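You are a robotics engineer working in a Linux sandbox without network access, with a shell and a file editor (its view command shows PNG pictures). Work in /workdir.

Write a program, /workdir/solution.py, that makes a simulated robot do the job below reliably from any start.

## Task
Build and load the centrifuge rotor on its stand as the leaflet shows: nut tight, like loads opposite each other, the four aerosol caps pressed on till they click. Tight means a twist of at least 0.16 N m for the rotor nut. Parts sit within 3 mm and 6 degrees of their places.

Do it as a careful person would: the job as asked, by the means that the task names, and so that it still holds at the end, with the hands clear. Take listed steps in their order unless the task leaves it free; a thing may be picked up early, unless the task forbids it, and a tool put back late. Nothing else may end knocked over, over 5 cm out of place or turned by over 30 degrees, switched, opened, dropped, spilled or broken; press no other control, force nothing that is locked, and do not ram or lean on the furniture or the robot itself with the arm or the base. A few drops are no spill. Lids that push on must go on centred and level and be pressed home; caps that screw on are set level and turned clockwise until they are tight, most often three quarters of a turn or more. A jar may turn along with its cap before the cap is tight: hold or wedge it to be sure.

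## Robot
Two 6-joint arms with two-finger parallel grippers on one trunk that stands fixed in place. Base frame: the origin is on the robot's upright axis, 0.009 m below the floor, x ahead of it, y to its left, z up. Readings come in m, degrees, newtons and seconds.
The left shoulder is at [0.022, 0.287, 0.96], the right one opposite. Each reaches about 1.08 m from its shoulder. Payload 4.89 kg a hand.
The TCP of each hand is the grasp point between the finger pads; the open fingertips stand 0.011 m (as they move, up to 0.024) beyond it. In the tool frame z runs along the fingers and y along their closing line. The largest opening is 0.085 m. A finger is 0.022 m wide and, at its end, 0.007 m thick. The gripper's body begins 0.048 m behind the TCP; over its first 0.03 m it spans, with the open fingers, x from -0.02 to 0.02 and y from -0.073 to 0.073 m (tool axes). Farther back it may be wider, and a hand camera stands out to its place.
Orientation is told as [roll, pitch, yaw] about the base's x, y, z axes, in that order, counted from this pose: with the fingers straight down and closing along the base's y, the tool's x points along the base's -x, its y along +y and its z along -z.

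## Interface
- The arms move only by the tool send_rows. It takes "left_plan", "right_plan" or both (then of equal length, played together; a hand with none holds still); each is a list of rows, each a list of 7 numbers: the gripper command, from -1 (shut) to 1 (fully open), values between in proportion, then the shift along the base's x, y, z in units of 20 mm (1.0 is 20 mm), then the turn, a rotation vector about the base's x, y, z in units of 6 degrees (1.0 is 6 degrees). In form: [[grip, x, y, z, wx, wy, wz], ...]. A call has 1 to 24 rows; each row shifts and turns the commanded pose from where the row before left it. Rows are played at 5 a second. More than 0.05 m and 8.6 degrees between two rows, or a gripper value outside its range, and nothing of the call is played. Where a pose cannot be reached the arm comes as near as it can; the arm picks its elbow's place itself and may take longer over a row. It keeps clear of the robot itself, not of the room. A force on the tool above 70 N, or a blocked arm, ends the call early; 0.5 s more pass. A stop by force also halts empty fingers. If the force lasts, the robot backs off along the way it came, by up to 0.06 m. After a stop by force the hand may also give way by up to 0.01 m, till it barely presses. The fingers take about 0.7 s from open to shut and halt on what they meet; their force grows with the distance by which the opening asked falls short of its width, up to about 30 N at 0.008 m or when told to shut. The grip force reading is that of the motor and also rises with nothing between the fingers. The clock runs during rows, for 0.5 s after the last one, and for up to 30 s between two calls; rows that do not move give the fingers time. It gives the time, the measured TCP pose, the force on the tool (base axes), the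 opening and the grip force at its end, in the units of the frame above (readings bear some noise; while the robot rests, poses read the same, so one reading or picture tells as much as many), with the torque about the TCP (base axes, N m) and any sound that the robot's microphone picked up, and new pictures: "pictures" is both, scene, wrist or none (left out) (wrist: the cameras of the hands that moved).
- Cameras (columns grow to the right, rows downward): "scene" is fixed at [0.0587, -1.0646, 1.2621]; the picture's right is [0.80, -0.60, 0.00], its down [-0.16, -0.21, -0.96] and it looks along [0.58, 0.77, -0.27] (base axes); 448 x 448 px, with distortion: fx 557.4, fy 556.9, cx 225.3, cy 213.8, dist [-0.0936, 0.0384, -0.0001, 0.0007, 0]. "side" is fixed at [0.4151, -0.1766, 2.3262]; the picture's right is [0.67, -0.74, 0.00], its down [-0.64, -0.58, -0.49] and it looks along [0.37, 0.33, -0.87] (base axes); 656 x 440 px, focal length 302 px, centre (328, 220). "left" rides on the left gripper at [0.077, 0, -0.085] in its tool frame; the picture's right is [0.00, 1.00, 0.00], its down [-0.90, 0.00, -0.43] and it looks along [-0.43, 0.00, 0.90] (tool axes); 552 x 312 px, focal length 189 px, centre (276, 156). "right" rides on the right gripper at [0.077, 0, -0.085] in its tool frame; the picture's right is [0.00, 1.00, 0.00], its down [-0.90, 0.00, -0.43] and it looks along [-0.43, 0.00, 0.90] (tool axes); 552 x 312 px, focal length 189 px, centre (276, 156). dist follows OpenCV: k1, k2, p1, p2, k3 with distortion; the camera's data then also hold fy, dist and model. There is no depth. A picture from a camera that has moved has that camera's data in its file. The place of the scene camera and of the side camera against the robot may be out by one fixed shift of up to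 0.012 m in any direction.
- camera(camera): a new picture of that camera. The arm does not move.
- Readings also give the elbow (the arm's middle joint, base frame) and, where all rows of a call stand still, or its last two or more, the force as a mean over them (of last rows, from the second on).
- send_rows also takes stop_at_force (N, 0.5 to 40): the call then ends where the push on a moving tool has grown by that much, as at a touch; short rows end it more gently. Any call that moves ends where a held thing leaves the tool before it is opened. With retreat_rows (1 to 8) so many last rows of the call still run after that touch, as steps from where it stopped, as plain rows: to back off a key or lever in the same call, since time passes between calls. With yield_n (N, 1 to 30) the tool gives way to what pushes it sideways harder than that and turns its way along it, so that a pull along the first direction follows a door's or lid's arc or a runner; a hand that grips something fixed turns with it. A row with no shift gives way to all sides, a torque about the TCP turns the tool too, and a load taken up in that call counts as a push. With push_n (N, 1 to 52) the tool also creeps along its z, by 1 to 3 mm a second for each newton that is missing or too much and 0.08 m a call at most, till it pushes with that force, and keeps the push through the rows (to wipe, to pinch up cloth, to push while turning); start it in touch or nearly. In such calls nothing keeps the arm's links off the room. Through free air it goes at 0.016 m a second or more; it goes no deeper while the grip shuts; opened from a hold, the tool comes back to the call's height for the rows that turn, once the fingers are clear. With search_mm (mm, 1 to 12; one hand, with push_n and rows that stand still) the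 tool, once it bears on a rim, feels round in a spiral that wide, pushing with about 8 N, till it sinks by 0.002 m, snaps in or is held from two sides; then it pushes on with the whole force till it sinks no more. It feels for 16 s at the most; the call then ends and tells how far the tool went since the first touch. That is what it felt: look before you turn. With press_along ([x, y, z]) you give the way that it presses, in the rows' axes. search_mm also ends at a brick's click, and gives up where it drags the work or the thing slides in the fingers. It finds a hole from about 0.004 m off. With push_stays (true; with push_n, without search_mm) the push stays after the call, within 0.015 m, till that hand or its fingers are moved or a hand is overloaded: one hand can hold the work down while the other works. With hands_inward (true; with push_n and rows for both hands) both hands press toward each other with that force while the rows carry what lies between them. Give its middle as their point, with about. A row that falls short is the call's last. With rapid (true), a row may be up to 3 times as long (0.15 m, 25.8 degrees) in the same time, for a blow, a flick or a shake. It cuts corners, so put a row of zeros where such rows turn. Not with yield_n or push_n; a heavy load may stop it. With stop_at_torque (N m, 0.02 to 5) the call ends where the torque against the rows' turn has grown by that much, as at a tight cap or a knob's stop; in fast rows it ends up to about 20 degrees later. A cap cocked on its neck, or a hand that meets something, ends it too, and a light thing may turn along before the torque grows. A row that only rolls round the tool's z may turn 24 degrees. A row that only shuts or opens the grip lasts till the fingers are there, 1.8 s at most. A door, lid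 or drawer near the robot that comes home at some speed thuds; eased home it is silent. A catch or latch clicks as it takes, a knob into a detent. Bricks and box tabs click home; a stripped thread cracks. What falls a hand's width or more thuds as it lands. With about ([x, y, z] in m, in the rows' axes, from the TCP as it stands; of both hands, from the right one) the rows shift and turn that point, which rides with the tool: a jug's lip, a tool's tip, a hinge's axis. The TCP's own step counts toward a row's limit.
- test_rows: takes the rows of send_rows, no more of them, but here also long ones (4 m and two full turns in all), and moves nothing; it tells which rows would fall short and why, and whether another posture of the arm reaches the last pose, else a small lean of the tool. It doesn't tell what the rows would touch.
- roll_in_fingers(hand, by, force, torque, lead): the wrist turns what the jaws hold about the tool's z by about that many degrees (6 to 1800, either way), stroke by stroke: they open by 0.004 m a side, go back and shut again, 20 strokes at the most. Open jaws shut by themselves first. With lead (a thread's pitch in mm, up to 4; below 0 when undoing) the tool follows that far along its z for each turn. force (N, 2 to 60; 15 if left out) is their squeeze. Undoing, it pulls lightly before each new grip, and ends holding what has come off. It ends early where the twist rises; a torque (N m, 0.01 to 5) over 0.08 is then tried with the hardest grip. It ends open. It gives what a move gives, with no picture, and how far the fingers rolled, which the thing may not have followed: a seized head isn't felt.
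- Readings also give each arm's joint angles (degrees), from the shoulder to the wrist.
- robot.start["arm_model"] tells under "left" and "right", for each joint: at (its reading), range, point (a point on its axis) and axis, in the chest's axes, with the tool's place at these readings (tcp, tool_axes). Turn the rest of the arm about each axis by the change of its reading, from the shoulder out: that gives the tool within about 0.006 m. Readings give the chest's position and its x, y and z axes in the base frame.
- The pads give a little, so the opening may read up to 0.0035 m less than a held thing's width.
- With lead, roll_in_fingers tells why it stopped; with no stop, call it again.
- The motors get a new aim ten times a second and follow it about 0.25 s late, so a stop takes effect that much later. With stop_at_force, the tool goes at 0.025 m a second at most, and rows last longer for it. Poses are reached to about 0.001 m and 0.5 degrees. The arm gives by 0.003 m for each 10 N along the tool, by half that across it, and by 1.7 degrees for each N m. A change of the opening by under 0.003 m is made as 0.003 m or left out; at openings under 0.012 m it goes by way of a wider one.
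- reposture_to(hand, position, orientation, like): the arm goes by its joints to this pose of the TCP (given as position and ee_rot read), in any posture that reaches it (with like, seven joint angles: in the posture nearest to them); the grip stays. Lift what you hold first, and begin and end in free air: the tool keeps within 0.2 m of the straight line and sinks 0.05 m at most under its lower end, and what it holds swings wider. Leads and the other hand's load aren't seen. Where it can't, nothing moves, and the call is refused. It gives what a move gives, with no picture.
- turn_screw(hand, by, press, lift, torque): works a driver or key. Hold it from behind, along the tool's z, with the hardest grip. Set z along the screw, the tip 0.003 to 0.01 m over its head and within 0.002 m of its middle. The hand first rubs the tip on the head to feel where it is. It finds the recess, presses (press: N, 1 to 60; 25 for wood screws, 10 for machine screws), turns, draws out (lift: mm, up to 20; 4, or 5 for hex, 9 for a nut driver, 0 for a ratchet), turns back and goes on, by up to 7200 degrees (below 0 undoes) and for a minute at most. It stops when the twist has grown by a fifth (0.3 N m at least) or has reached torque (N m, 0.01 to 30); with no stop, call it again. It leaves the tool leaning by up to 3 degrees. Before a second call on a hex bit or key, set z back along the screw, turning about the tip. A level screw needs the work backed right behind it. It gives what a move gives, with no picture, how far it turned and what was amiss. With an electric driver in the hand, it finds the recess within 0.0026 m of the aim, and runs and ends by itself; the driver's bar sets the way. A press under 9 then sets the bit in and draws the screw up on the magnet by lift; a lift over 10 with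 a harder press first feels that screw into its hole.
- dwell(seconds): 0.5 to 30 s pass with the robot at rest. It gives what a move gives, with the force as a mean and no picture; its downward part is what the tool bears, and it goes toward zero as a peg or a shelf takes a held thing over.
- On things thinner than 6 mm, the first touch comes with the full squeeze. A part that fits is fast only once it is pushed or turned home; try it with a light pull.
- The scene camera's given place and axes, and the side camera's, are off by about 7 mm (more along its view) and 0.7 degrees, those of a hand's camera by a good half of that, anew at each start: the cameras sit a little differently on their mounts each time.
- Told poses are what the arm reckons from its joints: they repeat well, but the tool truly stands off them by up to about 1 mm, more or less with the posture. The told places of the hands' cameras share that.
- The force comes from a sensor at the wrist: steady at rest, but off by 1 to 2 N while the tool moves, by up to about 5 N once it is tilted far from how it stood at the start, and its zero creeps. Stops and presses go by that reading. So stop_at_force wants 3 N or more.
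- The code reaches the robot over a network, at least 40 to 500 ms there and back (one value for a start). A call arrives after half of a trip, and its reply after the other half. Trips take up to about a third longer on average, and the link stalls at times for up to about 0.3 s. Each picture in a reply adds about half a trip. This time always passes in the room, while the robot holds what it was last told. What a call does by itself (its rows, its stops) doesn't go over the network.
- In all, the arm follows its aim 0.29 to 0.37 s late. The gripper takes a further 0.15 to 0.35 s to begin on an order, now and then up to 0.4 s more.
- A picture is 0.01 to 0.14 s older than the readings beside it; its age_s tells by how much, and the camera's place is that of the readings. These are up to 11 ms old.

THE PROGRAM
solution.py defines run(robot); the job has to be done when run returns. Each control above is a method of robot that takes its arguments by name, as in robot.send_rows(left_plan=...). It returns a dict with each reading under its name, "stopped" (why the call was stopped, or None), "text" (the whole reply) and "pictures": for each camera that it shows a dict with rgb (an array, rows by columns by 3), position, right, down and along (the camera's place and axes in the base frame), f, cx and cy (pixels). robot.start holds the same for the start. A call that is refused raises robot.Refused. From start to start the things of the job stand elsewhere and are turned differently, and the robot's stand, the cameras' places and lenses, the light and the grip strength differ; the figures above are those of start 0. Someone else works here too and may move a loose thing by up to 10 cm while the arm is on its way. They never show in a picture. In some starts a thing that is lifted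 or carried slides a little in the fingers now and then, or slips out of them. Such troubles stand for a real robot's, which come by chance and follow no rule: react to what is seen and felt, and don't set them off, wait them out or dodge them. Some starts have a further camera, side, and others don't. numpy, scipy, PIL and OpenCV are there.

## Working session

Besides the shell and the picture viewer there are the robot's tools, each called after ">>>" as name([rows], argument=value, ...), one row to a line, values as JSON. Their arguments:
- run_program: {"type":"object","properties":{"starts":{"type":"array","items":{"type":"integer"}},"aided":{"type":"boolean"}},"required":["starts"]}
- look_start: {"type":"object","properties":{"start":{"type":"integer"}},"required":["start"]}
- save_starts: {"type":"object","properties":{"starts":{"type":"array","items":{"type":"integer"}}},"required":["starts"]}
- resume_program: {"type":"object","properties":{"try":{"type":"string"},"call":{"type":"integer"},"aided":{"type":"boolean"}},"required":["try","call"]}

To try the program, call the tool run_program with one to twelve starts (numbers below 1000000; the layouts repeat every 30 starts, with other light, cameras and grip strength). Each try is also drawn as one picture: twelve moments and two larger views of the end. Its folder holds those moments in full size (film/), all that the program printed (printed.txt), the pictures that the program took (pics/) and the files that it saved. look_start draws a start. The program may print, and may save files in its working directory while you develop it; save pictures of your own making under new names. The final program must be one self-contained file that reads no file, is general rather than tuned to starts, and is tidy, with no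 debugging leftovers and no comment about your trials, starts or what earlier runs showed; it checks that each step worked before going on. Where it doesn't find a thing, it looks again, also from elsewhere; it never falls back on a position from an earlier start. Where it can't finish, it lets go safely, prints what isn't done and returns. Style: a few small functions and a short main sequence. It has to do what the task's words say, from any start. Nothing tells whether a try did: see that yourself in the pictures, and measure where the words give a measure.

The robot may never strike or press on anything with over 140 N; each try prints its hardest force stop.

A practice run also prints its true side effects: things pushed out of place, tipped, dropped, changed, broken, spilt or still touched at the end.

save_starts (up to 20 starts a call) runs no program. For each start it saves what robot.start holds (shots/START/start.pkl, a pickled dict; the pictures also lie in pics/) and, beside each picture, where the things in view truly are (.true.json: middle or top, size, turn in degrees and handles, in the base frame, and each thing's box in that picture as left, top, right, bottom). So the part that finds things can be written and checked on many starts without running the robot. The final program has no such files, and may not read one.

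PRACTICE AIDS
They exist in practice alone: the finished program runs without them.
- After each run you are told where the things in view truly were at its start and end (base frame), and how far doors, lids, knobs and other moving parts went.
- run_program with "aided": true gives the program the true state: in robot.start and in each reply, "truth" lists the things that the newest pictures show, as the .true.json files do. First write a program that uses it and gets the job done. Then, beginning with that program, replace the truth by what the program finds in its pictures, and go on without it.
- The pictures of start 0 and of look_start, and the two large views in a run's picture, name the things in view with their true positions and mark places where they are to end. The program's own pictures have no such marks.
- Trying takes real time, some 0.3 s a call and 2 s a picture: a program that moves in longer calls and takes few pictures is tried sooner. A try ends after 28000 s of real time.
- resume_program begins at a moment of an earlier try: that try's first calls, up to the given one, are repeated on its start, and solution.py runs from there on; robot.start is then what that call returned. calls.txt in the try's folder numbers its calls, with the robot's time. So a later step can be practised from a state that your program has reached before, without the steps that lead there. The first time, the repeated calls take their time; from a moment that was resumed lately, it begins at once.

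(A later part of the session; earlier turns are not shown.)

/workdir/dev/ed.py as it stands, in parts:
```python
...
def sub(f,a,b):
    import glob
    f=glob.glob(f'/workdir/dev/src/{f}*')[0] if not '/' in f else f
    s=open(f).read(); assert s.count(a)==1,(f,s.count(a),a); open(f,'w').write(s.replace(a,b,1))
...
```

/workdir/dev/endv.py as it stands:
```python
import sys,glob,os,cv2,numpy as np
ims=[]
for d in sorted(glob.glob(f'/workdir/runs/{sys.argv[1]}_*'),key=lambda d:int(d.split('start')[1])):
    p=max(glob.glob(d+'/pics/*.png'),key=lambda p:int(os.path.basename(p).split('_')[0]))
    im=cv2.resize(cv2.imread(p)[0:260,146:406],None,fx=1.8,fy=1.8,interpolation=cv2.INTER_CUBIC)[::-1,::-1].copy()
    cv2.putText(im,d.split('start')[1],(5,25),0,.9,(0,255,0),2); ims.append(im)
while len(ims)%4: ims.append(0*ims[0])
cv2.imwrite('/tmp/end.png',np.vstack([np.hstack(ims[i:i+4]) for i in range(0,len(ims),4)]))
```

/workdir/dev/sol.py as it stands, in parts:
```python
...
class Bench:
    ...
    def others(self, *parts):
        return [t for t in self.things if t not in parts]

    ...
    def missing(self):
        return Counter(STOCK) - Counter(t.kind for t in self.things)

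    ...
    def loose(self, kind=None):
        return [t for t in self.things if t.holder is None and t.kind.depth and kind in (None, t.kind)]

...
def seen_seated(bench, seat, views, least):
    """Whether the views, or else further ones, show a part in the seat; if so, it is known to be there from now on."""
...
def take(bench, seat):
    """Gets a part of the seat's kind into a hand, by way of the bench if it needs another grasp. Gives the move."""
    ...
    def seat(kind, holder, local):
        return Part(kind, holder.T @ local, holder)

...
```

```bash
cd /workdir/dev; wc -l src/*; cat src/8_handle.py
```

```text
  142 src/1_geometry.py
  126 src/2_parts.py
  224 src/3_vision.py
  162 src/4_find.py
  150 src/5_arm.py
  246 src/6_plan.py
  278 src/7_bench.py
  432 src/8_handle.py
  113 src/9_job.py
 1873 total
# ---------------------------------------------------------------- handling the parts

TOUCH, SEATED, ON_DRIVE = 4, 0.0025, 0.011


def reach_down(bench, arm, tool):
    """Brings the open fingers down to the tool pose, feeling for anything in their way."""
    travel(bench, arm, raised(tool, 0.035))
    if not arm.follow([tool], stop_at_force=TOUCH) and norm(gap(arm.T, tool)[0]) > 0.003:
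        raise Trouble("the fingers met something on their way down")


def pick(bench, move):
    """Takes hold of the part, after a close look at where it is now."""
    def tool(skew=move.skew):
        return spun(part.T @ grasp.T, PADS, skew)

    arm, part, grasp, wider = move.arm, move.part, move.grasp, WIDER_PER_DEGREE * abs(move.skew)
    part.T, part.jolted, arm.wanted = move.start, False, min(grasp.width + FINGER_PLAY + wider, WIDE)
    with arm.trying(tool()):
        view = peek(bench, arm, [raised(tool(), 0.05) @ shift(-0.02 * X)])
        seen = check_place(bench, part, view)
        snap("pick", [view], [part], part.kind.name, *gap(move.start, part.T), seen)  #DEV
        if not check_bench(bench, [view]) or clearance(arm, tool()[None], arm.wanted, bench.others(part))[0] < -0.001:
            raise Trouble("a part is no longer where it was")
    with arm.trying(tool()), bench.doubting(part):
        reach_down(bench, arm, tool())
        view = arm.look()
        still = check_place(bench, part, view)
        snap("close", [view], [part], *gap(move.start, part.T), still)  #DEV
        if still < min(0.4 * seen, 0.2):
            raise Trouble("the part is no longer between the fingers")
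        arm.grip(grasp.width, wider)
    followed = np.interp(arm.opening - grasp.width, [0.001, wider + 0.001], [move.skew, 0])
    part.T = part.picked_at = tool(followed) @ inv(grasp.T)
    part.pass_to(arm)
    part.local[1, 3] -= apply(part.local @ grasp.T, PADS)[1]


def check_place(bench, part, view):
    """Fits where a part stands on the bench, and tells how surely it is there."""
    spread = (0.002, 0.002, 0.0001, 0, 0, 0.05 if part.kind.folds or part.T[2, 2] < 0.9 else 0)
    refine(part, outlines([view], [part], bench.things), shift(part.middle), spread)
    return still_there([view], part, bench.things)


def check_hold(part, views):
    """Fits how the part sits in the fingers, where it may have slid or swung a little."""
    arm, before, fits = part.holder, part.T, []
    views = [view.carried_along() for view in views]
    pads = arm.T @ shift((fingertip(arm.opening) - 0.011) * Z)
    slides = MM * grid(np.arange(-20, 21), [0], np.arange(-8, 30)) @ pads[:3, :3].T
    guesses, per_degree = [(before, 0.0004, 0)], 0.012 if part.kind is NUT else 0.0045
    for swing in range(-45, 46, 3):
        part.T = pads @ turn(Y, swing) @ inv(pads) @ before
        scores = sum(o.likeness(slides) for o in outlines(views, [part], most=120)) * (1 - 8 * norm(slides, axis=1))
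        slide = slides[scores.argmax()]
        guesses.append((shift(slide) @ part.T, 0.002, 0.08 + per_degree * abs(swing) + 5 * norm(slide)))
    for part.T, slack, doubt in guesses:
        refine(part, outlines(views, [part]), pads, (slack + 0.0005, 0.002, slack, 0.01, 0.03, 0.01), (4, 2, 1.5))
        fits.append((support(outlines(views, [part])) - doubt * (0.4 if part.jolted else 1), part.T))
    note("hold", *[x for s, T in (fits[0], max(fits[1:], key=FIRST)) for x in (s, inv(pads)[:3, :3] @ (apply(T @ inv(before), pads[:3, 3]) - pads[:3, 3]), (inv(pads)[:3, :3] @ gap(before, T)[1]).round(1).tolist())], "SLID" * (max(fits, key=FIRST) is not fits[0]))  #DEV
    part.T = max(fits, key=FIRST)[1]


def check_swing(bench, bucket, views):
    """Fits how far a bucket with its load has swung on its pins."""
    def lines():
        return [o for view in views for o in outlines([view], group, view.as_then(bench.things), most=800)]

    def likeness(swing):
        bucket.T = before @ PIVOT @ turn(Y, swing) @ inv(PIVOT)
        return sum(o.share * o.likeness(np.zeros((1, 2)))[0] for o in seen) * (1 - abs(swing) / 100)

    group, before = [bucket, *bench.carried_by(bucket)], bucket.T
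    seen = lines()
    likeness(max(range(-15, 16), key=likeness) if seen else 0)
    refine(bucket, lines(), bucket.T @ PIVOT, (0.001, 0.0015, 0.0003, 0.003, 0.03, 0.015))
    snap("swing", views, group, gap(before @ PIVOT, bucket.T @ PIVOT)[0], (bucket.T[:3, :3].T @ gap(before, bucket.T)[1]).round(1).tolist(), "now", swing_of(bucket), support(lines()))  #DEV


def swing_of(bucket):
    return -np.degrees(np.arcsin(bucket.T[2, 0]))


def check_target(bench, seat, views):
    """Fits the stand, the cross or the swinging bucket that the seat belongs to."""
    base = seat.holder.holder if seat.kind in TUBES else seat.holder
    if base.kind is BUCKET:
        return check_swing(bench, base, views)
    group = [base, *bench.carried_by(base)]
    before = base.T  #DEV
    lines = [o for view in views for o in outlines([view], group, view.as_then(bench.things), most=800)]
    yaw = 0.05 * any(part.kind is CROSS for part in group)
    refine(bench.stand, lines, bench.stand.T, (0.002, 0.002, 0, 0, 0, yaw), (5, 4, 3, 2, 1.5))
    snap("target", views, group, base.kind.name, gap(before, base.T)[0], (base.T[:3, :3].T @ gap(before, base.T)[1]).round(1).tolist(), support(lines))  #DEV


def tool_for(part, pose):
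    """The tool pose that puts the held part there."""
    return pose @ inv(part.local)


def lower(part, goal, entry=0):
    """Lowers a held part, slowest where it enters and where it ends. Gives the height left to its goal."""
    tool, now = tool_for(part, goal), part.T[2, 3] - goal[2, 3]
    heights = np.r_[now, np.arange(entry + 0.004, max(entry - 0.007, 0.011), -0.002), np.linspace(0.011, -0.001, 8)]
    part.holder.follow([raised(tool, h) for h in heights if h <= now], stop_at_force=TOUCH)
    part.jolted = part.kind in TUBES  # a light touch at a tube's tip may swing it in the fingers
    note("lowered", gap(goal, part.T)[0], gap(goal, part.T)[1].round(1).tolist())  #DEV
    return part.T[2, 3] - goal[2, 3]


def back_off(bench, arm):
    """Opens the fingers, goes up and gives a picture of what they held."""
    arm.let_go()
    return peek(bench, arm, [raised(arm.T, 0.045) @ shift(-0.01 * X)], [raised(arm.T, 0.015), raised(arm.T, 0.04)])


def lift_off(bench, part):
    """Poses that take a part just picked up out of any rack, or else up and in from the bench's edge."""
    def worth(way):
        return min(bench.margin(part.middle + way), 0.13) - 0.3 * norm(way)

    arm = part.holder
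    if part.kind in TUBES:
        return [raised(arm.T, height) for height in (0.008, 0.025, 0.05)]
    up, ways = raised(arm.T, 0.02), HEADINGS[:, None, :3, 0] * np.arange(0, 0.17, 0.01)[:, None]
    rooms = np.array([clearance(arm, np.array([shift(way) @ up for way in ray]), *bench.load_of(arm)) for ray in ways])
    clear = np.minimum.accumulate(rooms, 1) >= min(rooms[0, 0] - 1e-4, 0.008)
    return [raised(arm.T, 0.005), up, shift(max(ways[clear], key=worth)) @ up]


def set_down(bench, move):
    """Puts the held part on the bench, to take it anew from there."""
    arm, part = move.arm, move.part
    view = peek(bench, arm, [raised(tool_for(part, move.goal), 0.03)], lift_off(bench, part))
    check_hold(part, [view])
    snap("down", [view], [part])  #DEV
    with arm.trying(tool_for(part, move.goal)):
        if lower(part, move.goal) > 0.011:
            raise Trouble("something is in the way on the bench")
    part.holder, part.local = None, move.goal
    view = back_off(bench, arm)
    check_place(bench, part, view)
    check_bench(bench, [view])
    if part not in bench.things:
        raise Trouble(f"the {part.kind.name} didn't stay where it was put")


def put_aside(bench, part, planned=()):
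    """Puts a held part, or if it can a loose one, on a free spot of the bench, away from the planned things too."""
    places = resting_places(bench, part.kind, [*bench.things, *planned]) + [part.picked_at] * bool(part.holder)
    for step in (set_down,) if part.holder else (pick, set_down):
        move = places and plan_move(bench, part, places, skews=SKEWS)
        if not move or np.isinf(move.cost):
            break
        note("plan", "aside " + move.part.kind.name, move.cost, move.arm.name, (round(move.grasp[1] * 1000), move.grasp[2], int(move.skew)), move.start[:3, 3], move.goal[:3, 3], False)  #DEV
        step(bench, move)
    if part.holder:
        raise Trouble(f"there is no place to put the {part.kind.name} aside")


def plan_drag(bench, part):
    """The hand, its pose with the shut fingertips on top of the part, and the shift that best gets it into the open."""
    def openness(way):
        moved = Part(part.kind, shift(way) @ part.T)
        room = np.min([t.distance(moved.edges) for t in things], 0)
        return room.min() > 0 and can_pick(bench, moved, things, STRAIGHT), room.mean() - 0.2 * way[0]

    things, top = bench.others(part), np.r_[part.middle[:2], part.edges[:, 2].max()]
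    tools = np.array([shift(top) @ T @ turn(Y, tilt) @ DOWN @ shift([edge, 0, -fingertip(0)]) for T in HEADINGS
                      for tilt in range(-60, 61, 10) for edge in (-0.007, 0.007) if tilt * edge >= -0.07])
    for way in sorted(0.03 * HEADINGS[:, :3, 0], key=openness)[:-6:-1]:
        rooms = np.min([[clearance(arm, shift(move) @ tools, 0, things) for arm in bench.arms]
                        for move in (0 * way, way, 0.04 * Z)], 0)
        a, t = np.unravel_index((np.minimum(rooms, 0.004) - 0.003 * tools[:, 2, 2]).argmax(), rooms.shape)
        note("drag", way, rooms[a, t], tools[t][:3, 2], tools[t][:3, 0])  #DEV
        if rooms[a, t] > 0:
            return bench.arms[a], tools[t], way
    raise Trouble(f"no finger can get at the {part.kind.name}")


def drag_out(bench, part):
    """Draws a part that no hand can grasp a little into the open."""
    arm, tool, way = plan_drag(bench, part)
    arm.wanted = 0
    travel(bench, arm, raised(tool, 0.02))
    zero = arm.force[2]
    arm.follow([raised(tool, -0.008)], pace=0.002, stop_at_force=TOUCH)
    arm.follow([shift(way) @ arm.T], pace=0.002, **bearing(zero + 4))
    arm.follow([raised(arm.T, 0.03)])


def make_room(bench, parts):
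    """Puts loose neighbours aside till the hand can get at one of the parts, and gives that one, if any."""
    for crowd, part in product((0, 6), parts):
        blockers = sorted(set(bench.loose()) - {part}, key=lambda t: norm(t.middle - part.middle))[:crowd]
        if can_pick(bench, part, bench.others(*blockers)):
            for thing in blockers[::-1]:
                if can_pick(bench, part, [thing, *bench.others(*blockers)]):
                    blockers.remove(thing)
            lane = lane_to(bench, part, bench.others(part, *blockers))
            for thing in sorted(blockers, key=lambda t: t.middle[0]):
                put_aside(bench, thing, lane)
            return part
    return None


def clear_move(bench, parts, seat):
    """The best move for one of the parts, after getting it into the open if need be."""
    if not any(can_pick(bench, part, bench.things, STRAIGHT) for part in parts):
        part = make_room(bench, parts)
        if part and not can_pick(bench, part, bench.things, STRAIGHT):
            put_aside(bench, part)
    move = best_move(bench, parts, seat)
    if np.isinf(move.cost):
        with bench.doubting(parts[0]):
            drag_out(bench, parts[0])
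            raise Trouble(f"no grasp gets a {seat.kind.name} to its place")
    return move


def ease_in(part, goal, zero):
    """Feels for the way in with a light push, twisting the cross to and fro on its drive. True if it went in."""
    def height():
        return part.T[2, 3] - goal[2, 3]

    arm, cross = part.holder, part.kind is CROSS
    if not cross or height() > 0.02:
        arm.push(zero + 6, search_mm=4)
    for twist in (2.5, -5, 7.5, -10, 12.5, -15):
        if cross and ON_DRIVE < height() < 0.02:
            arm.follow([tool_for(part, part.T @ turn(Z, twist * min(t, 1))) for t in np.linspace(0.1, 1.4, 10)],
                       **bearing(zero + 6))
            note("twisted", twist, height())  #DEV
    if cross and height() < ON_DRIVE:
        arm.push(zero + 10, rows=10)
    note("eased", gap(goal, part.T)[0], gap(goal, part.T)[1].round(1).tolist())  #DEV
    return height() < (ON_DRIVE if cross else max(SEATED, part.kind.short))


def line_up(bench, part, seat, pose, first):
    """Holds the part in a pose over its seat, and fits both by that picture and one from the side."""
    arm, tool = part.holder, tool_for(part, pose)
    asides = [tool @ shift(side * Y) @ turn(Y, 25 * max(-tool[2, 0], 0)) for side in (0.055, -0.055)]
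    views = [peek(bench, arm, asides, first), peek(bench, arm, [tool])]
    check_hold(part, views)
    snap("held", views[-1:], [part])  #DEV
    check_target(bench, seat, views)


def bring(bench, move, seat):
    """Carries the held part over its seat and lowers it in."""
    arm, part, kind = move.arm, move.part, seat.kind
    offset, first, heights = inv(seat.T) @ move.goal, lift_off(bench, part), []
    entry = kind.entry - offset[2, 3]
    for miss in np.outer((0, 0.0007, -0.0007), X + Y):
        line_up(bench, part, seat, raised(seat.T @ offset, entry + 0.02), first)
        goal, zero, arm.heard = seat.T @ shift(miss) @ offset, arm.force[2], ""
        swing = norm(gap(part.T @ move.grasp.T, arm.T)[1])
        room = clearance(arm, tool_for(part, goal)[None], arm.opening, bench.others(part))[0]
        note("room", room * 1000, swing)  #DEV
        if room < -0.004 or heights and swing > 8:
            raise Trouble(f"the {kind.name} has slid too far in the fingers")
        heights.append(lower(part, goal, entry))
        blocked = heights[-1] > (0.02 if kind is CAP else entry + 0.003)
        if heights[-1] < max(SEATED, kind.short) or not blocked and ease_in(part, goal, zero):
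            seat.fast = kind is CAP and press(arm, zero, arm.squeeze)
            return
        if kind is CAP and len(heights) > 1 and min(heights) > 0.045:
            flip(part)
            raise Trouble("the cap's closed end is down")
        first = [raised(tool_for(part, goal), max(entry, heights[-1]) + 0.015)]
    raise Trouble(f"the {kind.name} doesn't go in")


def seen_seated(bench, seat, views, least):
    """Whether the views, or else further ones, show a part in the seat; if so, it is known to be there from now on."""
    bench.things = [*bench.others(seat), seat]
    for view in chain(views, (look_at(bench, seat.middle, 0.2, 60, aside) for aside in (30, -30))):
        if views:
            check_target(bench, seat, [view])
        snap("seated", [view], [seat], seat.kind.name, presence([view], seat, bench.things))  #DEV
        if presence([view], seat, bench.things) > least:
            return True
    bench.things.remove(seat)
    return False


def take(bench, seat):
    """Gets a part of the seat's kind into a hand, by way of the bench if it needs another grasp. Gives the move."""
    in_the_way = [part for part in bench.loose(seat.kind) if norm((part.middle - bench.stand.middle)[:2]) < 0.11]
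    parts = in_the_way or bench.loose(seat.kind)
    if not parts:
        raise Trouble(f"no {seat.kind.name} is to be seen")
    for _ in range(5):
        move = clear_move(bench, parts, seat)
        pick(bench, move)
        if move.final:
            return move
        set_down(bench, move)
        parts = [move.part]
    raise Trouble(f"the {seat.kind.name} can't be turned the right way")


def place(bench, seat):
    """Gets a part into the seat, unless a lost one has dropped into it."""
    if seat.kind in bench.missing() and seen_seated(bench, seat, [], 0.5):
        return
    move = take(bench, seat)
    bring(bench, move, seat)
    bench.things = [*bench.others(move.part), seat]
    if not seen_seated(bench, seat, [back_off(bench, move.arm)], 0.3):
        raise Trouble(f"the {seat.kind.name} didn't stay in its seat")


# ---------------------------------------------------------------- the caps

def press(arm, zero, most):
    """Presses harder and harder, up to a force, and eases off again. True if there was a click."""
    for force in np.linspace(12, most, int(most / 5)):
        if "snap" not in arm.heard:
            arm.push(zero + force, rows=4)
    arm.push(zero + 2, rows=4)
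    return "snap" in arm.heard


def hold_on(bench, cap):
    """The hand, tool pose and width of the best grasp on a cap in the rotor, if there is one."""
    every = list(top_grasps(CAP, (0, 90), 0.018))
    costs, turns = hold_costs(bench.arms, CAP, every, [cap.T], bench.others(cap), hover=0.05)
    _, a, g = best = np.unravel_index(costs.argmin(), costs.shape)
    if np.isfinite(costs[best]):
        return bench.arms[a], cap.T @ symmetries(CAP)[turns[best]] @ every[g].T, every[g].width
    return None


def press_on_top(bench, cap):
    """Presses a cap home with the fingertips, which can push harder than the grip holds."""
    if not hold_on(bench, cap):
        raise Trouble("no hand can get at a cap")
    arm, tool, _ = hold_on(bench, cap)
    arm.wanted, arm.heard = 0.016, ""
    tips = apply(tool, np.array([0.011 * np.clip(-10 * tool[2, 0], -1, 1), 0, fingertip(arm.wanted)]))
    tool = shift(apply(cap.T, CAP.height * Z) - tips) @ tool
    travel(bench, arm, raised(tool, 0.02))
    zero = arm.force[2]
    if arm.follow([raised(tool, -0.006)], pace=0.002, stop_at_force=TOUCH):
        raise Trouble("the fingers don't feel the cap")
    cap.fast = press(arm, zero, 52)
    arm.follow([raised(tool, 0.025)])
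    if not cap.fast:
        raise Trouble("the cap doesn't click")


def level_buckets(bench):
    """Looks over the finished rotor and sets straight any bucket that hangs askew; it rolls back a little."""
    caps = [t for t in bench.carried_by(bench.stand) if t.kind is CAP]
    for limit in (2, 2.4, 2.8, 5):
        views = [look_at(bench, bench.stand.middle + 0.05 * Z, 0.22, 60, aside) for aside in (35, -35)]
        for cap in caps:
            check_swing(bench, cap.holder, views)
        askew = [cap for cap in caps if abs(swing_of(cap.holder)) > limit]
        if not askew:
            return
        for cap in filter(lambda cap: hold_on(bench, cap), askew):
            (arm, tool, width), pivot, swing = hold_on(bench, cap), cap.holder.T @ PIVOT, swing_of(cap.holder)
            straighten = pivot @ turn(Y, -swing - 1.2 * np.sign(swing)) @ inv(pivot)
            arm.wanted = width + FINGER_PLAY
            reach_down(bench, arm, tool)
            arm.grip(width)
            arm.follow([straighten @ tool], pace=0.002)
            cap.holder.T = straighten @ cap.holder.T
            back_off(bench, arm)
    raise Trouble("a bucket doesn't stay level")


# ---------------------------------------------------------------- the nut

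PITCH, SNUG, TIGHT, STEP = 0.00125, 0.12, 0.25, 8


def nut_stroke(bench, nut):
    """The hand and its poses about the nut, clockwise, that make the longest clear stroke."""
    strokes, lowest = [], bench.stand.T @ shift((NUT_SEAT + 0.002) * Z)
    for arm, grasp in product(bench.arms, [g for g in top_grasps(NUT, [0], NUT.depth) if abs(g.tilt) <= 50]):
        poses = np.array([lowest @ turn(Z, -angle) @ grasp.T for angle in range(0, 720, STEP)])
        clear = clearance(arm, poses, grasp.width + FINGER_PLAY, bench.others(nut)) > 0.002
        clear &= arm.reaches(raised(poses, 0.05))
        clear[1:] &= abs(np.diff(arm.joints(poses), axis=0)).max(1) < 2 * STEP
        run = max(np.split(poses, np.flatnonzero(~clear)), key=len)[1:]
        strokes.append((len(run) - abs(grasp.tilt) / 4, arm, run))
    note("stroke", *[x for s, a, r in [max(strokes, key=FIRST)] for x in (s, a.name, len(r) * STEP)])  #DEV
    return max(strokes, key=FIRST)[1:]


def twist(arm, nut, start, angles, torque):
    """Grips the nut, turns it through the angles or up to the torque, lets go and turns back. True if it resisted."""
    height, axis = nut.local[2, 3] - NUT_SEAT, nut.T
    heights = np.maximum(height - PITCH * angles / 360, 0)
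    poses = [axis @ turn(Z, -angle) @ inv(axis) @ start for angle in angles]
    arm.grip(NUT.widths[0])
    before = arm.moment[2]  #DEV
    arm.follow([raised(T, h) for T, h in zip(poses[1:], heights[1:])], stop_at_torque=torque)
    resisted = "torque" in (arm.stopped or "")
    done = np.argmin([norm(gap(T, arm.T)[1]) for T in poses])
    note("twist", resisted, angles[done], heights[done], before - arm.moment[2], arm.force)  #DEV
    nut.local[2, 3] = NUT_SEAT + heights[done]
    arm.let_go()
    arm.follow([raised(T, heights[done]) for T in poses[done::-1]])
    return resisted


def tighten(bench, nut):
    """Runs the nut down its stud stroke by stroke, till it is snug and then twice stands a slow, firm twist."""
    arm, poses = nut_stroke(bench, nut)
    arm.wanted = NUT.widths[0] + FINGER_PLAY
    reach_down(bench, arm, raised(poses[0], nut.local[2, 3] - NUT_SEAT))
    stroke, slow = STEP * np.arange(len(poses)), np.arange(0, min(STEP * len(poses), 72), 1.5)
    for _ in range(3600 // stroke[-1] + 1):
        if all(twist(arm, nut, poses[0], *how) for how in ((stroke, SNUG), (slow, TIGHT), (slow, TIGHT))):
            break
    else:
        raise Trouble("the nut doesn't get tight")
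    view, home = back_off(bench, arm), Part(NUT, bench.stand.T @ shift(NUT_SEAT * Z))
    snap("tight", [view], [home], presence([view], home, bench.others(nut)), presence([view], nut, bench.things))  #DEV
    if presence([view], home, bench.others(nut)) < presence([view], nut, bench.things) - 0.2:
        raise Trouble("the nut jams above the cross")
    nut.T, nut.fast = home.T, True
```

```bash
cd /workdir/dev; cat src/9_job.py; cat x_seat.py; cat res.sh; cat build.sh
```

```text
# ---------------------------------------------------------------- the job

NUT_SEAT, TRIES = 0.096, 10


def list_seats(bench):
    """Every part at its place in the rotor, in the leaflet's order; within a step, the farthest first."""
    def seat(kind, holder, local):
        return Part(kind, holder.T @ local, holder)

    stand = bench.stand
    shoulder = min((arm.shoulder for arm in bench.arms), key=lambda s: norm(s - stand.middle))
    cross = seat(CROSS, stand, shift(0.05 * Z))
    buckets = [seat(BUCKET, cross, turn(Z, a) @ shift([0.072, 0, 0.0159]) @ inv(PIVOT)) for a in (0, 180, 90, 270)]
    pairs = sorted((buckets[:2], buckets[2:]), key=lambda pair: abs(pair[0].T[:3, 0] @ (stand.middle - shoulder)))
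    yellow, red = ([seat(kind, bucket, shift(0.0046 * Z)) for bucket in pair] for kind, pair in zip(ADAPTERS, pairs))
    steps = ([cross], [seat(NUT, stand, shift((NUT_SEAT + 0.0075) * Z))], buckets, yellow, red,
             [seat(YELLOW_TUBE, adapter, shift([0, y, 0.0313])) for adapter in yellow for y in (-0.0115, 0.0115)]
             + [seat(RED_TUBE, adapter, shift(0.0134 * Z)) for adapter in red],
             [seat(CAP, bucket, shift(0.0674 * Z)) for bucket in buckets])
    return [s for step in steps for s in sorted(step, key=lambda s: -norm(s.middle - shoulder))]


def fetch_early(bench, seats):
    """Brings those parts forward that the growing rotor would hide from the hands."""
    for part in bench.loose():
        last = max(i for i, seat in enumerate(seats) if seat.kind is part.kind)
        if not can_pick(bench, part, [bench.stand, *seats[:last]], STRAIGHT) and can_pick(bench, part, [bench.stand]):
            make_room(bench, [part])
            put_aside(bench, part, seats)


def install(bench, seat):
    if seat not in bench.things:
        place(bench, seat)
    if seat.kind is NUT:
        tighten(bench, seat)
    if seat.kind is CAP and not seat.fast:
        press_on_top(bench, seat)


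def free_hands(bench):
    """Takes the hands up out of the work and puts down what they still hold."""
    for arm in bench.arms:
        held = bench.load_of(arm)[2]
        if held and not arm.gripped:
            bench.forget(held)
        if arm.wanted == 0 and held not in bench.things:
            arm.let_go()
        if arm.T[2, 3] < 0.22:
            bench.upset.append(arm.T[:3, 3])
            arm.follow([lifted(arm, arm.T, min(arm.T[2, 3] + rise, 0.23)) for rise in (0.01, 0.04, HOVER)])
        if not arm.reaches(arm.T).all():
            arm.follow(arm.links(np.clip(arm.joints(arm.T[None]), LOWEST + 2, HIGHEST - 2))[0], stop_at_force=TOUCH)
        if held in bench.things:
            check_hold(held, [arm.look()])
            put_aside(bench, held)


def recover(bench):
    """Frees the hands, looks again where things went wrong and finds what is missing."""
    free_hands(bench)
    while bench.stand and bench.upset:
        spot = bench.upset[0] * [1, 1, 0]
        views = [look_at(bench, spot + 0.03 * Z, 0.28, *way) for way in ((85, 0), (65, 50), (65, -50))]
        check_bench(bench, views)
        take_stock(bench, views, anyhow=True)
        snap("again", views, bench.things, [k.name for k in bench.missing()])  #DEV
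        bench.upset = [p for p in bench.upset if bench.missing() and norm(p[:2] - spot[:2]) > 0.1]
    if bench.stand:
        seek(bench)


def persist(step, bench, *details):
    """Does a step; after a mishap, sorts things out and tries it again."""
    for attempt in range(TRIES):
        try:
            if attempt:
                recover(bench)
            return step(bench, *details)
        except Trouble as trouble:
            note("!! TROUBLE", trouble)  #DEV
            if attempt == TRIES - 1:
                raise


def leave(bench):
    """Takes the hands away; what they can't put on a free spot, they let go where it touches down."""
    with suppress(Trouble):
        free_hands(bench)
    for arm in bench.arms:
        with suppress(Trouble):
            if arm.gripped:
                arm.follow([raised(arm.T, -arm.T[2, 3])], stop_at_force=TOUCH)
                bench.things = bench.load_of(arm)[1]
                back_off(bench, arm)
            park(bench, arm)


def run(robot):
    bench, seats = Bench(robot), []
    try:
        persist(survey, bench)
        seats = list_seats(bench)
        persist(fetch_early, bench, seats)
        for seat in seats:
            persist(install, bench, seat)
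        persist(level_buckets, bench)
        print("Done.")
    except Trouble as trouble:
        left = [s.kind.name for s in seats if s not in bench.things or s.kind in (NUT, CAP) and not s.fast]
        print(f"Gave up: {trouble}. Not done:", ", ".join([*left, "levelling"]) if seats else "everything")
    leave(bench)
_place, DONE = place, set()
def place(bench, seat):
    _place(bench, seat)
    if seat.kind not in DONE and seat.kind in (BUCKET, RED_ADAPTER, YELLOW_TUBE, CAP):
        DONE.add(seat.kind); bench.forget(seat); raise Trouble("TEST: forgot the " + seat.kind.name)
#!/bin/bash
# res.sh 012_63 363 : dev build that resumes from that checkpoint
cd /workdir/dev
python3 -c "print('CKCALL, CK =', $2, ',', open('/workdir/runs/${1/_/_start}/ck%04d.pkl' % $2, 'rb').read())" > /tmp/ck.py
./build.sh dev /tmp/ck.py ${@:3}
#!/bin/bash
# build.sh dev|final [extra files]
cd /workdir/dev
if [ "$1" = final ]; then cat src/*.py | grep -v '#DEV$' > /workdir/solution.py; exit; fi
shift
cat pre.py src/*.py > sol.py
cat sol.py harness.py "$@" > /workdir/solution.py
```

```bash
cd /workdir/dev; cat src/7_bench.py
```

```text
# ---------------------------------------------------------------- keeping track of the bench

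# x, y (mirrored for the right hand), distance, elevation and azimuth of the looks over the bench
SURVEY = [(0.72, 0.35, 0.36, 88, 0), (0.80, 0.25, 0.32, 62, 70), (0.95, 0.38, 0.36, 60, 0),
          (0.92, 0.22, 0.36, 55, -50), (0.80, 0.18, 0.32, 80, -110), (0.95, 0.08, 0.36, 58, -20),
          (0.72, 0.05, 0.34, 88, -15)]
SECOND_SURVEY = [(0.70, 0.50, 0.32, 85, 10), (0.86, 0.50, 0.32, 72, 10), (1.06, 0.52, 0.36, 52, 5),
                 (1.05, 0.28, 0.36, 52, -10), (1.0, 0.04, 0.36, 52, -22), (0.82, 0.1, 0.33, 75, -15),
                 (0.68, 0.22, 0.32, 85, -10)]


class Bench:
    """The arms and all that is known about the things on the bench."""

    def __init__(self, robot):
        self.arms = [Arm(robot, "left"), Arm(robot, "right")]
        self.things, self.stand, self.area = [], None, None
        self.upset, self.last_seen = [], {}

    def others(self, *parts):
        return [t for t in self.things if t not in parts]

    def forget(self, part):
        self.things, self.last_seen[part.kind] = self.others(part), part.middle
        self.upset.append(part.middle)

    @contextmanager
    def doubting(self, part):
        """Has the part looked for anew if what is tried on it doesn't work."""
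        try:
            yield
        except Trouble:
            self.forget(part)
            raise

    def missing(self):
        return Counter(STOCK) - Counter(t.kind for t in self.things)

    def margin(self, point):
        """How far inside the area where the parts were laid out a point lies."""
        return cv2.pointPolygonTest(self.area, point[:2], True)

    def has_room_for(self, part):
        """Whether a part could be there: near where the parts were laid out, and not inside another."""
        inner = apply(part.T, part.kind.paint)
        near = self.area is None or self.margin(part.middle) > -0.12
        return near and all(t.kind is RACK or np.mean(t.distance(inner) < 0) < 0.2 for t in self.things)

    def loose(self, kind=None):
        return [t for t in self.things if t.holder is None and t.kind.depth and kind in (None, t.kind)]

    def carried_by(self, holder):
        return [p for t in self.things if t.holder is holder for p in (t, *self.carried_by(t))]

    def load_of(self, arm):
        """The opening that the hand needs room for, the things to keep clear of and the part in the hand."""
        held = next(iter(self.carried_by(arm)), None)
        return max(arm.opening, arm.wanted), self.others(held), held


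def travel(bench, arm, goal, first=()):
    """Takes the hand, by way of the first poses, over everything to the goal; the other hand makes room."""
    for other in bench.arms:
        if other is not arm:
            park(bench, other)
    fly(bench, arm, goal, first)


def fly(bench, arm, goal, first=()):
    way = route(arm, first[-1] if first else arm.T, goal, *bench.load_of(arm))
    if not arm.follow([*first, *way]):
        raise Trouble(f"the {arm.name} arm was stopped on its way: {arm.stopped}")


def park(bench, arm):
    home = shift(np.array([0.48, 0.52, 0.33]) * arm.mirror) @ DOWN
    if norm(gap(arm.T, home)[0]) > 0.01:
        fly(bench, arm, home)


def peek(bench, arm, poses, first=()):
    """A picture from one of the poses, or from as little above them as is clear."""
    tries = np.array([lifted(arm, T, T[2, 3] + rise) for rise in np.arange(0, 0.16, 0.01) for T in poses])
    travel(bench, arm, tries[(clearance(arm, tries, *bench.load_of(arm)) > 0.008).argmax()], first)
    return arm.look()


def look_around(bench, arm, looks):
    arm.wanted = WIDE
    return [peek(bench, arm, [camera_pose([x, y, 0.02] * arm.mirror, distance, elevation, azimuth * arm.mirror[1])])
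            for x, y, distance, elevation, azimuth in looks]


def look_at(bench, point, distance, elevation, aside=0):
    """A picture of the point by the nearer hand, from as close to the given direction as it can get."""
    arm = min(bench.arms, key=lambda a: norm(point - a.shoulder) + 0.2 * norm(point - a.T[:3, 3]))
    dx, dy, _ = point - arm.shoulder
    changes = sorted(product((0, 0.03, 0.06, 0.1, 0.15, 0.25), (0, 10, -10, -20, -30), (0, 20, -20, 40, -40)),
                     key=lambda c: c[0] / 0.003 + abs(c[1]) + abs(c[2]) / 2)
    poses = np.array([camera_pose(point, distance + d, elevation + e, np.degrees(np.arctan2(dy, dx)) + aside + a, 95)
                      for d, e, a in changes])
    clear = clearance(arm, poses, WIDE, bench.things) > 0.015
    if not clear.any():
        raise Trouble("no hand can get a look at a place")
    arm.wanted = WIDE
    travel(bench, arm, poses[clear.argmax()])
    return arm.look()


def reconsider(bench, views, part):
    """Changes the part's pose if the views show it more clearly lying another way."""
    kind, things = part.kind, bench.others(part)
    rivals = [match_at(views, kind, turned_poses(kind, rest, part.middle), things) for rest in kind.rests]
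    score, rival = max(rivals, key=FIRST)
    note("rivals", kind.name, float(presence(views, part, things)), *[float(s) for s, _ in rivals])  #DEV
    if score > max(presence(views, part, things) + 0.04, FOUND):
        part.T, part.mouth_seen = rival.T, 0


def worth_trying(bench, kind, spot):
    known = [t for t in bench.things if t.kind is kind]
    return spot is not None and kind in bench.missing() and all(t.distance(spot) > 0.005 for t in known)


def resting_matches(bench, views, kind, rests, tries):
    """Spot by spot, the scored fits of a part that lies on the bench in one of the given ways."""
    for spots in zip_longest(*(colour_spots(views, kind, rest, tries, bench.things) for rest in rests)):
        yield [match_at(views, kind, turned_poses(kind, rest, spot), bench.things)
               for rest, spot in zip(rests, spots) if worth_trying(bench, kind, spot)]


def nearby_matches(bench, views, kind):
    """The same tile by tile around where the part was lost, as its colour may not stand out there."""
    for offset in sorted(grid(*[np.arange(-2, 3) * 0.06] * 2, [0]), key=norm)[:21] if kind in bench.last_seen else ():
        spot = bench.last_seen[kind] + offset
        yield [match_at(views, kind, turned_poses(kind, rest, spot), bench.things, 0.034)
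               for rest in kind.rests if kind in bench.missing()]


def tumbled_matches(bench, views, kind, tries):
    """The same for a part that may have fallen onto other things, beginning near where it was lost."""
    def likeliest_spots(heights):
        spots = colour_spots(views, kind, kind.rests[:2][-1], tries, bench.things, heights)
        remoteness = [norm((spot - bench.last_seen.get(kind, spot))[:2]) + 0.02 * i for i, spot in enumerate(spots)]
        return [spots[i] for i in np.argsort(remoteness)[:3]]

    layers = np.arange(0, 0.11, 0.012).reshape(2, -1) if kind in bench.missing() and kind is not STAND else ()
    for spot in chain(*zip_longest(*map(likeliest_spots, layers))):
        if worth_trying(bench, kind, spot):
            score, part = match_tumbled(views, kind, spot, bench.things)
            again = [apply(part.T, kind.paint.mean(0))] if 0.25 < score < SURE else []
            note("tumbled", kind.name, spot, float(score), part.middle)  #DEV
            yield [(score, part), *(match_tumbled(views, kind, middle, bench.things) for middle in again)]


def find(bench, views, kind, tries, anyhow):
    """Adds the missing parts of this kind that the views show."""
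    def accept(least):
        for score, part in sorted(matches, key=FIRST, reverse=True):
            if score > max(least, LOOKALIKE.get(kind, 0)) and kind in bench.missing() and bench.has_room_for(part):
                if not anyhow or score * credibility(views, part) > least:
                    bench.things.append(part)
                    found.append(part)
                    if anyhow: note("found", kind.name, float(score), float(credibility(views, part)), part.middle, part.T[2, :3])  #DEV

    found, matches = [], []
    rests = kind.rests[:2 + anyhow if kind is CAP else 1 + 3 * anyhow]
    further = (nearby_matches(bench, views, kind), tumbled_matches(bench, views, kind, tries)) if anyhow else ()
    for more in chain(resting_matches(bench, views, kind, rests, tries), *further):
        matches += more
        accept(SURE)
    accept(FOUND + 0.06 * anyhow)
    for part in found if anyhow else ():
        reconsider(bench, views, part)


def take_stock(bench, views, anyhow=False):
    """Adds the missing parts that the views show, lying as they are laid out or anyhow."""
    for tries in (12,) if anyhow else (8, 20):
        for kind in bench.missing():
            find(bench, views, kind, tries, anyhow)
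    weigh_mouths(bench, views)


def weigh_mouths(bench, views):
    """Adds up what the views show of the open ends of caps and adapters. Gives those that are still in doubt."""
    doubtful = [part for part in bench.loose() if part.kind in (CAP, *ADAPTERS) and part.mouth_seen < 0.7]
    for part in doubtful:
        evidence = part.mouth_seen + sum(mouth_evidence(view, part, bench.things) for view in views)
        part.mouth_seen = abs(evidence)
        if views and part.mouth_seen < 1.5: note("mouth", part.kind.name, part.middle, float(evidence))  #DEV
        if evidence < 0:
            flip(part)
    return [part for part in doubtful if part.mouth_seen < 0.7]


def find_mouths(bench):
    """Looks along each cap and adapter till it is plain which end is open."""
    for part in weigh_mouths(bench, []):
        for aside in sorted(range(-70, 71, 35), key=lambda a: -abs(turn(Z, a)[:, 0] @ part.T[:, 2])):
            if part in weigh_mouths(bench, []):
                weigh_mouths(bench, [look_at(bench, part.middle, 0.2, 50, aside)])


def first_stock(bench, views):
    """Calibrates the cameras on the plainest parts, finds the parts and calibrates again on them."""
    plain = (STAND, CROSS, *ADAPTERS)
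    marks = [rough_matches(views, kind, turned_poses(kind, kind.upright, spot))[0] for kind in plain
             for spot in colour_spots(views, kind, kind.upright, STOCK[kind])]
    for reaches in ((14, 14), (8, 4, 3), (3, 2)):
        calibrate(bench.arms, views, marks, reaches)
    for view in views:
        del view.unblocked
    bench.things = []
    take_stock(bench, views)
    quality = calibrate(bench.arms, views, [t for t in bench.things if t.kind in plain], (3, 2, 1.5))
    note("calibrated", quality, *[x for a in bench.arms for x in (a.mount[:3, 3], a.origin)], [k.name for k in bench.missing()])  #DEV
    return quality > SURE


def seek(bench):
    """Looks all over the bench for the missing parts."""
    for looks, arm in product((SECOND_SURVEY, SURVEY), bench.arms):
        if bench.missing():
            take_stock(bench, look_around(bench, arm, looks), anyhow=True)
    find_mouths(bench)


def rack_under(tubes):
    feet = np.array([tube.T[:3, 3] for tube in tubes]) * [1, 1, 0]
    dx, dy, _ = np.linalg.svd(feet - feet.mean(0))[2][0]
    return Part(RACK, shift(feet.mean(0)) @ turn(Z, np.degrees(np.arctan2(dy, dx))))


def survey(bench):
    """Finds the stand and the parts."""
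    for looks in (SURVEY, SECOND_SURVEY):
        if first_stock(bench, [view for arm in bench.arms for view in look_around(bench, arm, looks)]):
            break
    seek(bench)
    if STAND in bench.missing() or sum(bench.missing().values()) > 2:
        raise Trouble("not found: " + ", ".join(kind.name for kind in bench.missing()))
    bench.stand = next(t for t in bench.things if t.kind is STAND)
    bench.area = cv2.convexHull(np.array([t.middle[:2] for t in bench.things], np.float32))
    bench.things.append(rack_under([t for t in bench.things if t.kind in TUBES and t.T[2, 2] > 0.9]))
    find_drive(bench)


def find_drive(bench):
    """Reads from close by how the square drive on the stand is turned."""
    stand = bench.stand
    views = [look_at(bench, stand.middle, 0.14, 45, aside) for aside in (30, -30)]
    refine(stand, outlines(views, [stand], bench.things, most=1500), stand.T, (0.002, 0.002, 0, 0, 0, 0))
    drives = [Part(DRIVE, stand.T @ turn(Z, yaw)) for yaw in range(0, 90, 3)]
    for drive in drives:
        refine(drive, outlines(views, [drive]), drive.T, (3e-4, 3e-4, 3e-4, 0, 0, 0.1), (2, 1.5, 1.5))
    votes = sum(np.exp(support(outlines(views, [drive])) / 0.06) * complex(*drive.T[:2, 0]) ** 4 for drive in drives)
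    stand.T = shift(stand.T[:3, 3]) @ turn(Z, np.angle(votes, deg=True) / 4)
    snap("drive", views, [stand], stand.T[:3, 3], np.degrees(np.arctan2(stand.T[1, 0], stand.T[0, 0])) % 90)  #DEV


def check_bench(bench, views):
    """Follows up or forgets the loose parts that the views should show well but don't. True if none is gone."""
    before = bench.loose()
    for part in before:
        plain = [o.view for o in outlines(views, [part], bench.things) if o.share > 0.7 and o.weight > 9]
        there = still_there(plain, part, bench.things)
        if there < FOUND:
            poses = [spun(part.T, part.shape.centre, angle) for angle in range(-30, 31, 5)]
            score, seen = match_at(plain, part.kind, poses, bench.others(part))
            snap("doubt", plain[:1], [part, seen], part.kind.name, there, score, part.middle, seen.middle)  #DEV
            if score > max(there + 0.2, 0.5):
                part.T = seen.T
            elif there < 0.25 and (score < 0.3 or norm(seen.middle - part.middle) > 0.005):
                bench.forget(part)
    return bench.loose() == before
```

```bash
cd /workdir/dev; cat ed.py | head -20; python3 - <<'EOF'
from ed import sub
sub('8_', '''def place(bench, seat):
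    """Gets a part into the seat, unless a lost one has dropped into it."""
    if seat.kind in bench.missing() and seen_seated(bench, seat, [], 0.5):
        return
    move = take(bench, seat)
''', '''def dropped_in(bench, seat):
    """Whether a part that is lost, or seems to lie right by the seat, has in fact dropped into it."""
    strays = [part for part in bench.loose(seat.kind) if norm(part.middle - seat.middle) < 0.035][:1]
    bench.things = bench.others(*strays)
    if seat.kind in bench.missing() and not seen_seated(bench, seat, [], 0.5):
        bench.things += strays
    return seat in bench.things


def place(bench, seat):
    """Gets a part into the seat."""
    move = take(bench, seat)
''')
sub('9_', '''    if seat not in bench.things:
        place(bench, seat)''', '''    if seat not in bench.things and not dropped_in(bench, seat):
        place(bench, seat)''')
EOF
grep -n "def presence" -A14 src/*.py; grep -n "def still_there" -A10 src/*.py; ./res.sh 028_133 130 x_seat.py; python3 endv.py 029
```

```text
import re
def sub(f,a,b):
    import glob
    f=glob.glob(f'/workdir/dev/src/{f}*')[0] if not '/' in f else f
    s=open(f).read(); assert s.count(a)==1,(f,s.count(a),a); open(f,'w').write(s.replace(a,b,1))
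def put(name,code):
    """replace a top-level def/class (with decorators) wherever it is"""
    import glob
    for f in glob.glob('/workdir/dev/src/*.py'):
        s=open(f).read()
        m=re.search(r'^(@.*\n)*(def|class) %s\b.*\n(?:(?:[ ].*)?\n)*'%name,s,re.M)
        if m:
            code=code.strip('\n')
            open(f,'w').write(s[:m.start()]+(code+'\n\n\n' if code else '')+s[m.end():]); return
    raise KeyError(name)
src/4_find.py:101:def presence(views, part, things):
src/4_find.py-102-    """How surely (0 to 1) the views show the part at its place."""
src/4_find.py-103-    others = [t for t in things if t is not part]
src/4_find.py-104-    return support(outlines(views, [part], others)) * min(1, 1.4 * colour_share(views, part.kind, part.T, others))
src/4_find.py-105-
src/4_find.py-106-
src/4_find.py-107-def still_there(views, part, things):
src/4_find.py-108-    """As presence, for a part that was found before: clear edges alone will do, and hidden it counts as there."""
src/4_find.py-109-    lines = outlines(views, [part], things)
src/4_find.py-110-    return max(presence(views, part, things), support(lines) - 0.2) if lines else 1
src/4_find.py-111-
src/4_find.py-112-
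src/4_find.py-113-def credibility(views, part):
src/4_find.py-114-    """From 0 to 1: how well the views see a place; clutter looks like anything from afar or from one side."""
src/4_find.py-115-    weights = sorted(o.weight for o in outlines(views, [part]))
src/4_find.py:107:def still_there(views, part, things):
src/4_find.py-108-    """As presence, for a part that was found before: clear edges alone will do, and hidden it counts as there."""
src/4_find.py-109-    lines = outlines(views, [part], things)
src/4_find.py-110-    return max(presence(views, part, things), support(lines) - 0.2) if lines else 1
src/4_find.py-111-
src/4_find.py-112-
src/4_find.py-113-def credibility(views, part):
src/4_find.py-114-    """From 0 to 1: how well the views see a place; clutter looks like anything from afar or from one side."""
src/4_find.py-115-    weights = sorted(o.weight for o in outlines(views, [part]))
src/4_find.py-116-    return min(1, 0.5 + sum(weights[-4:-1]) / 30)
src/4_find.py-117-
```

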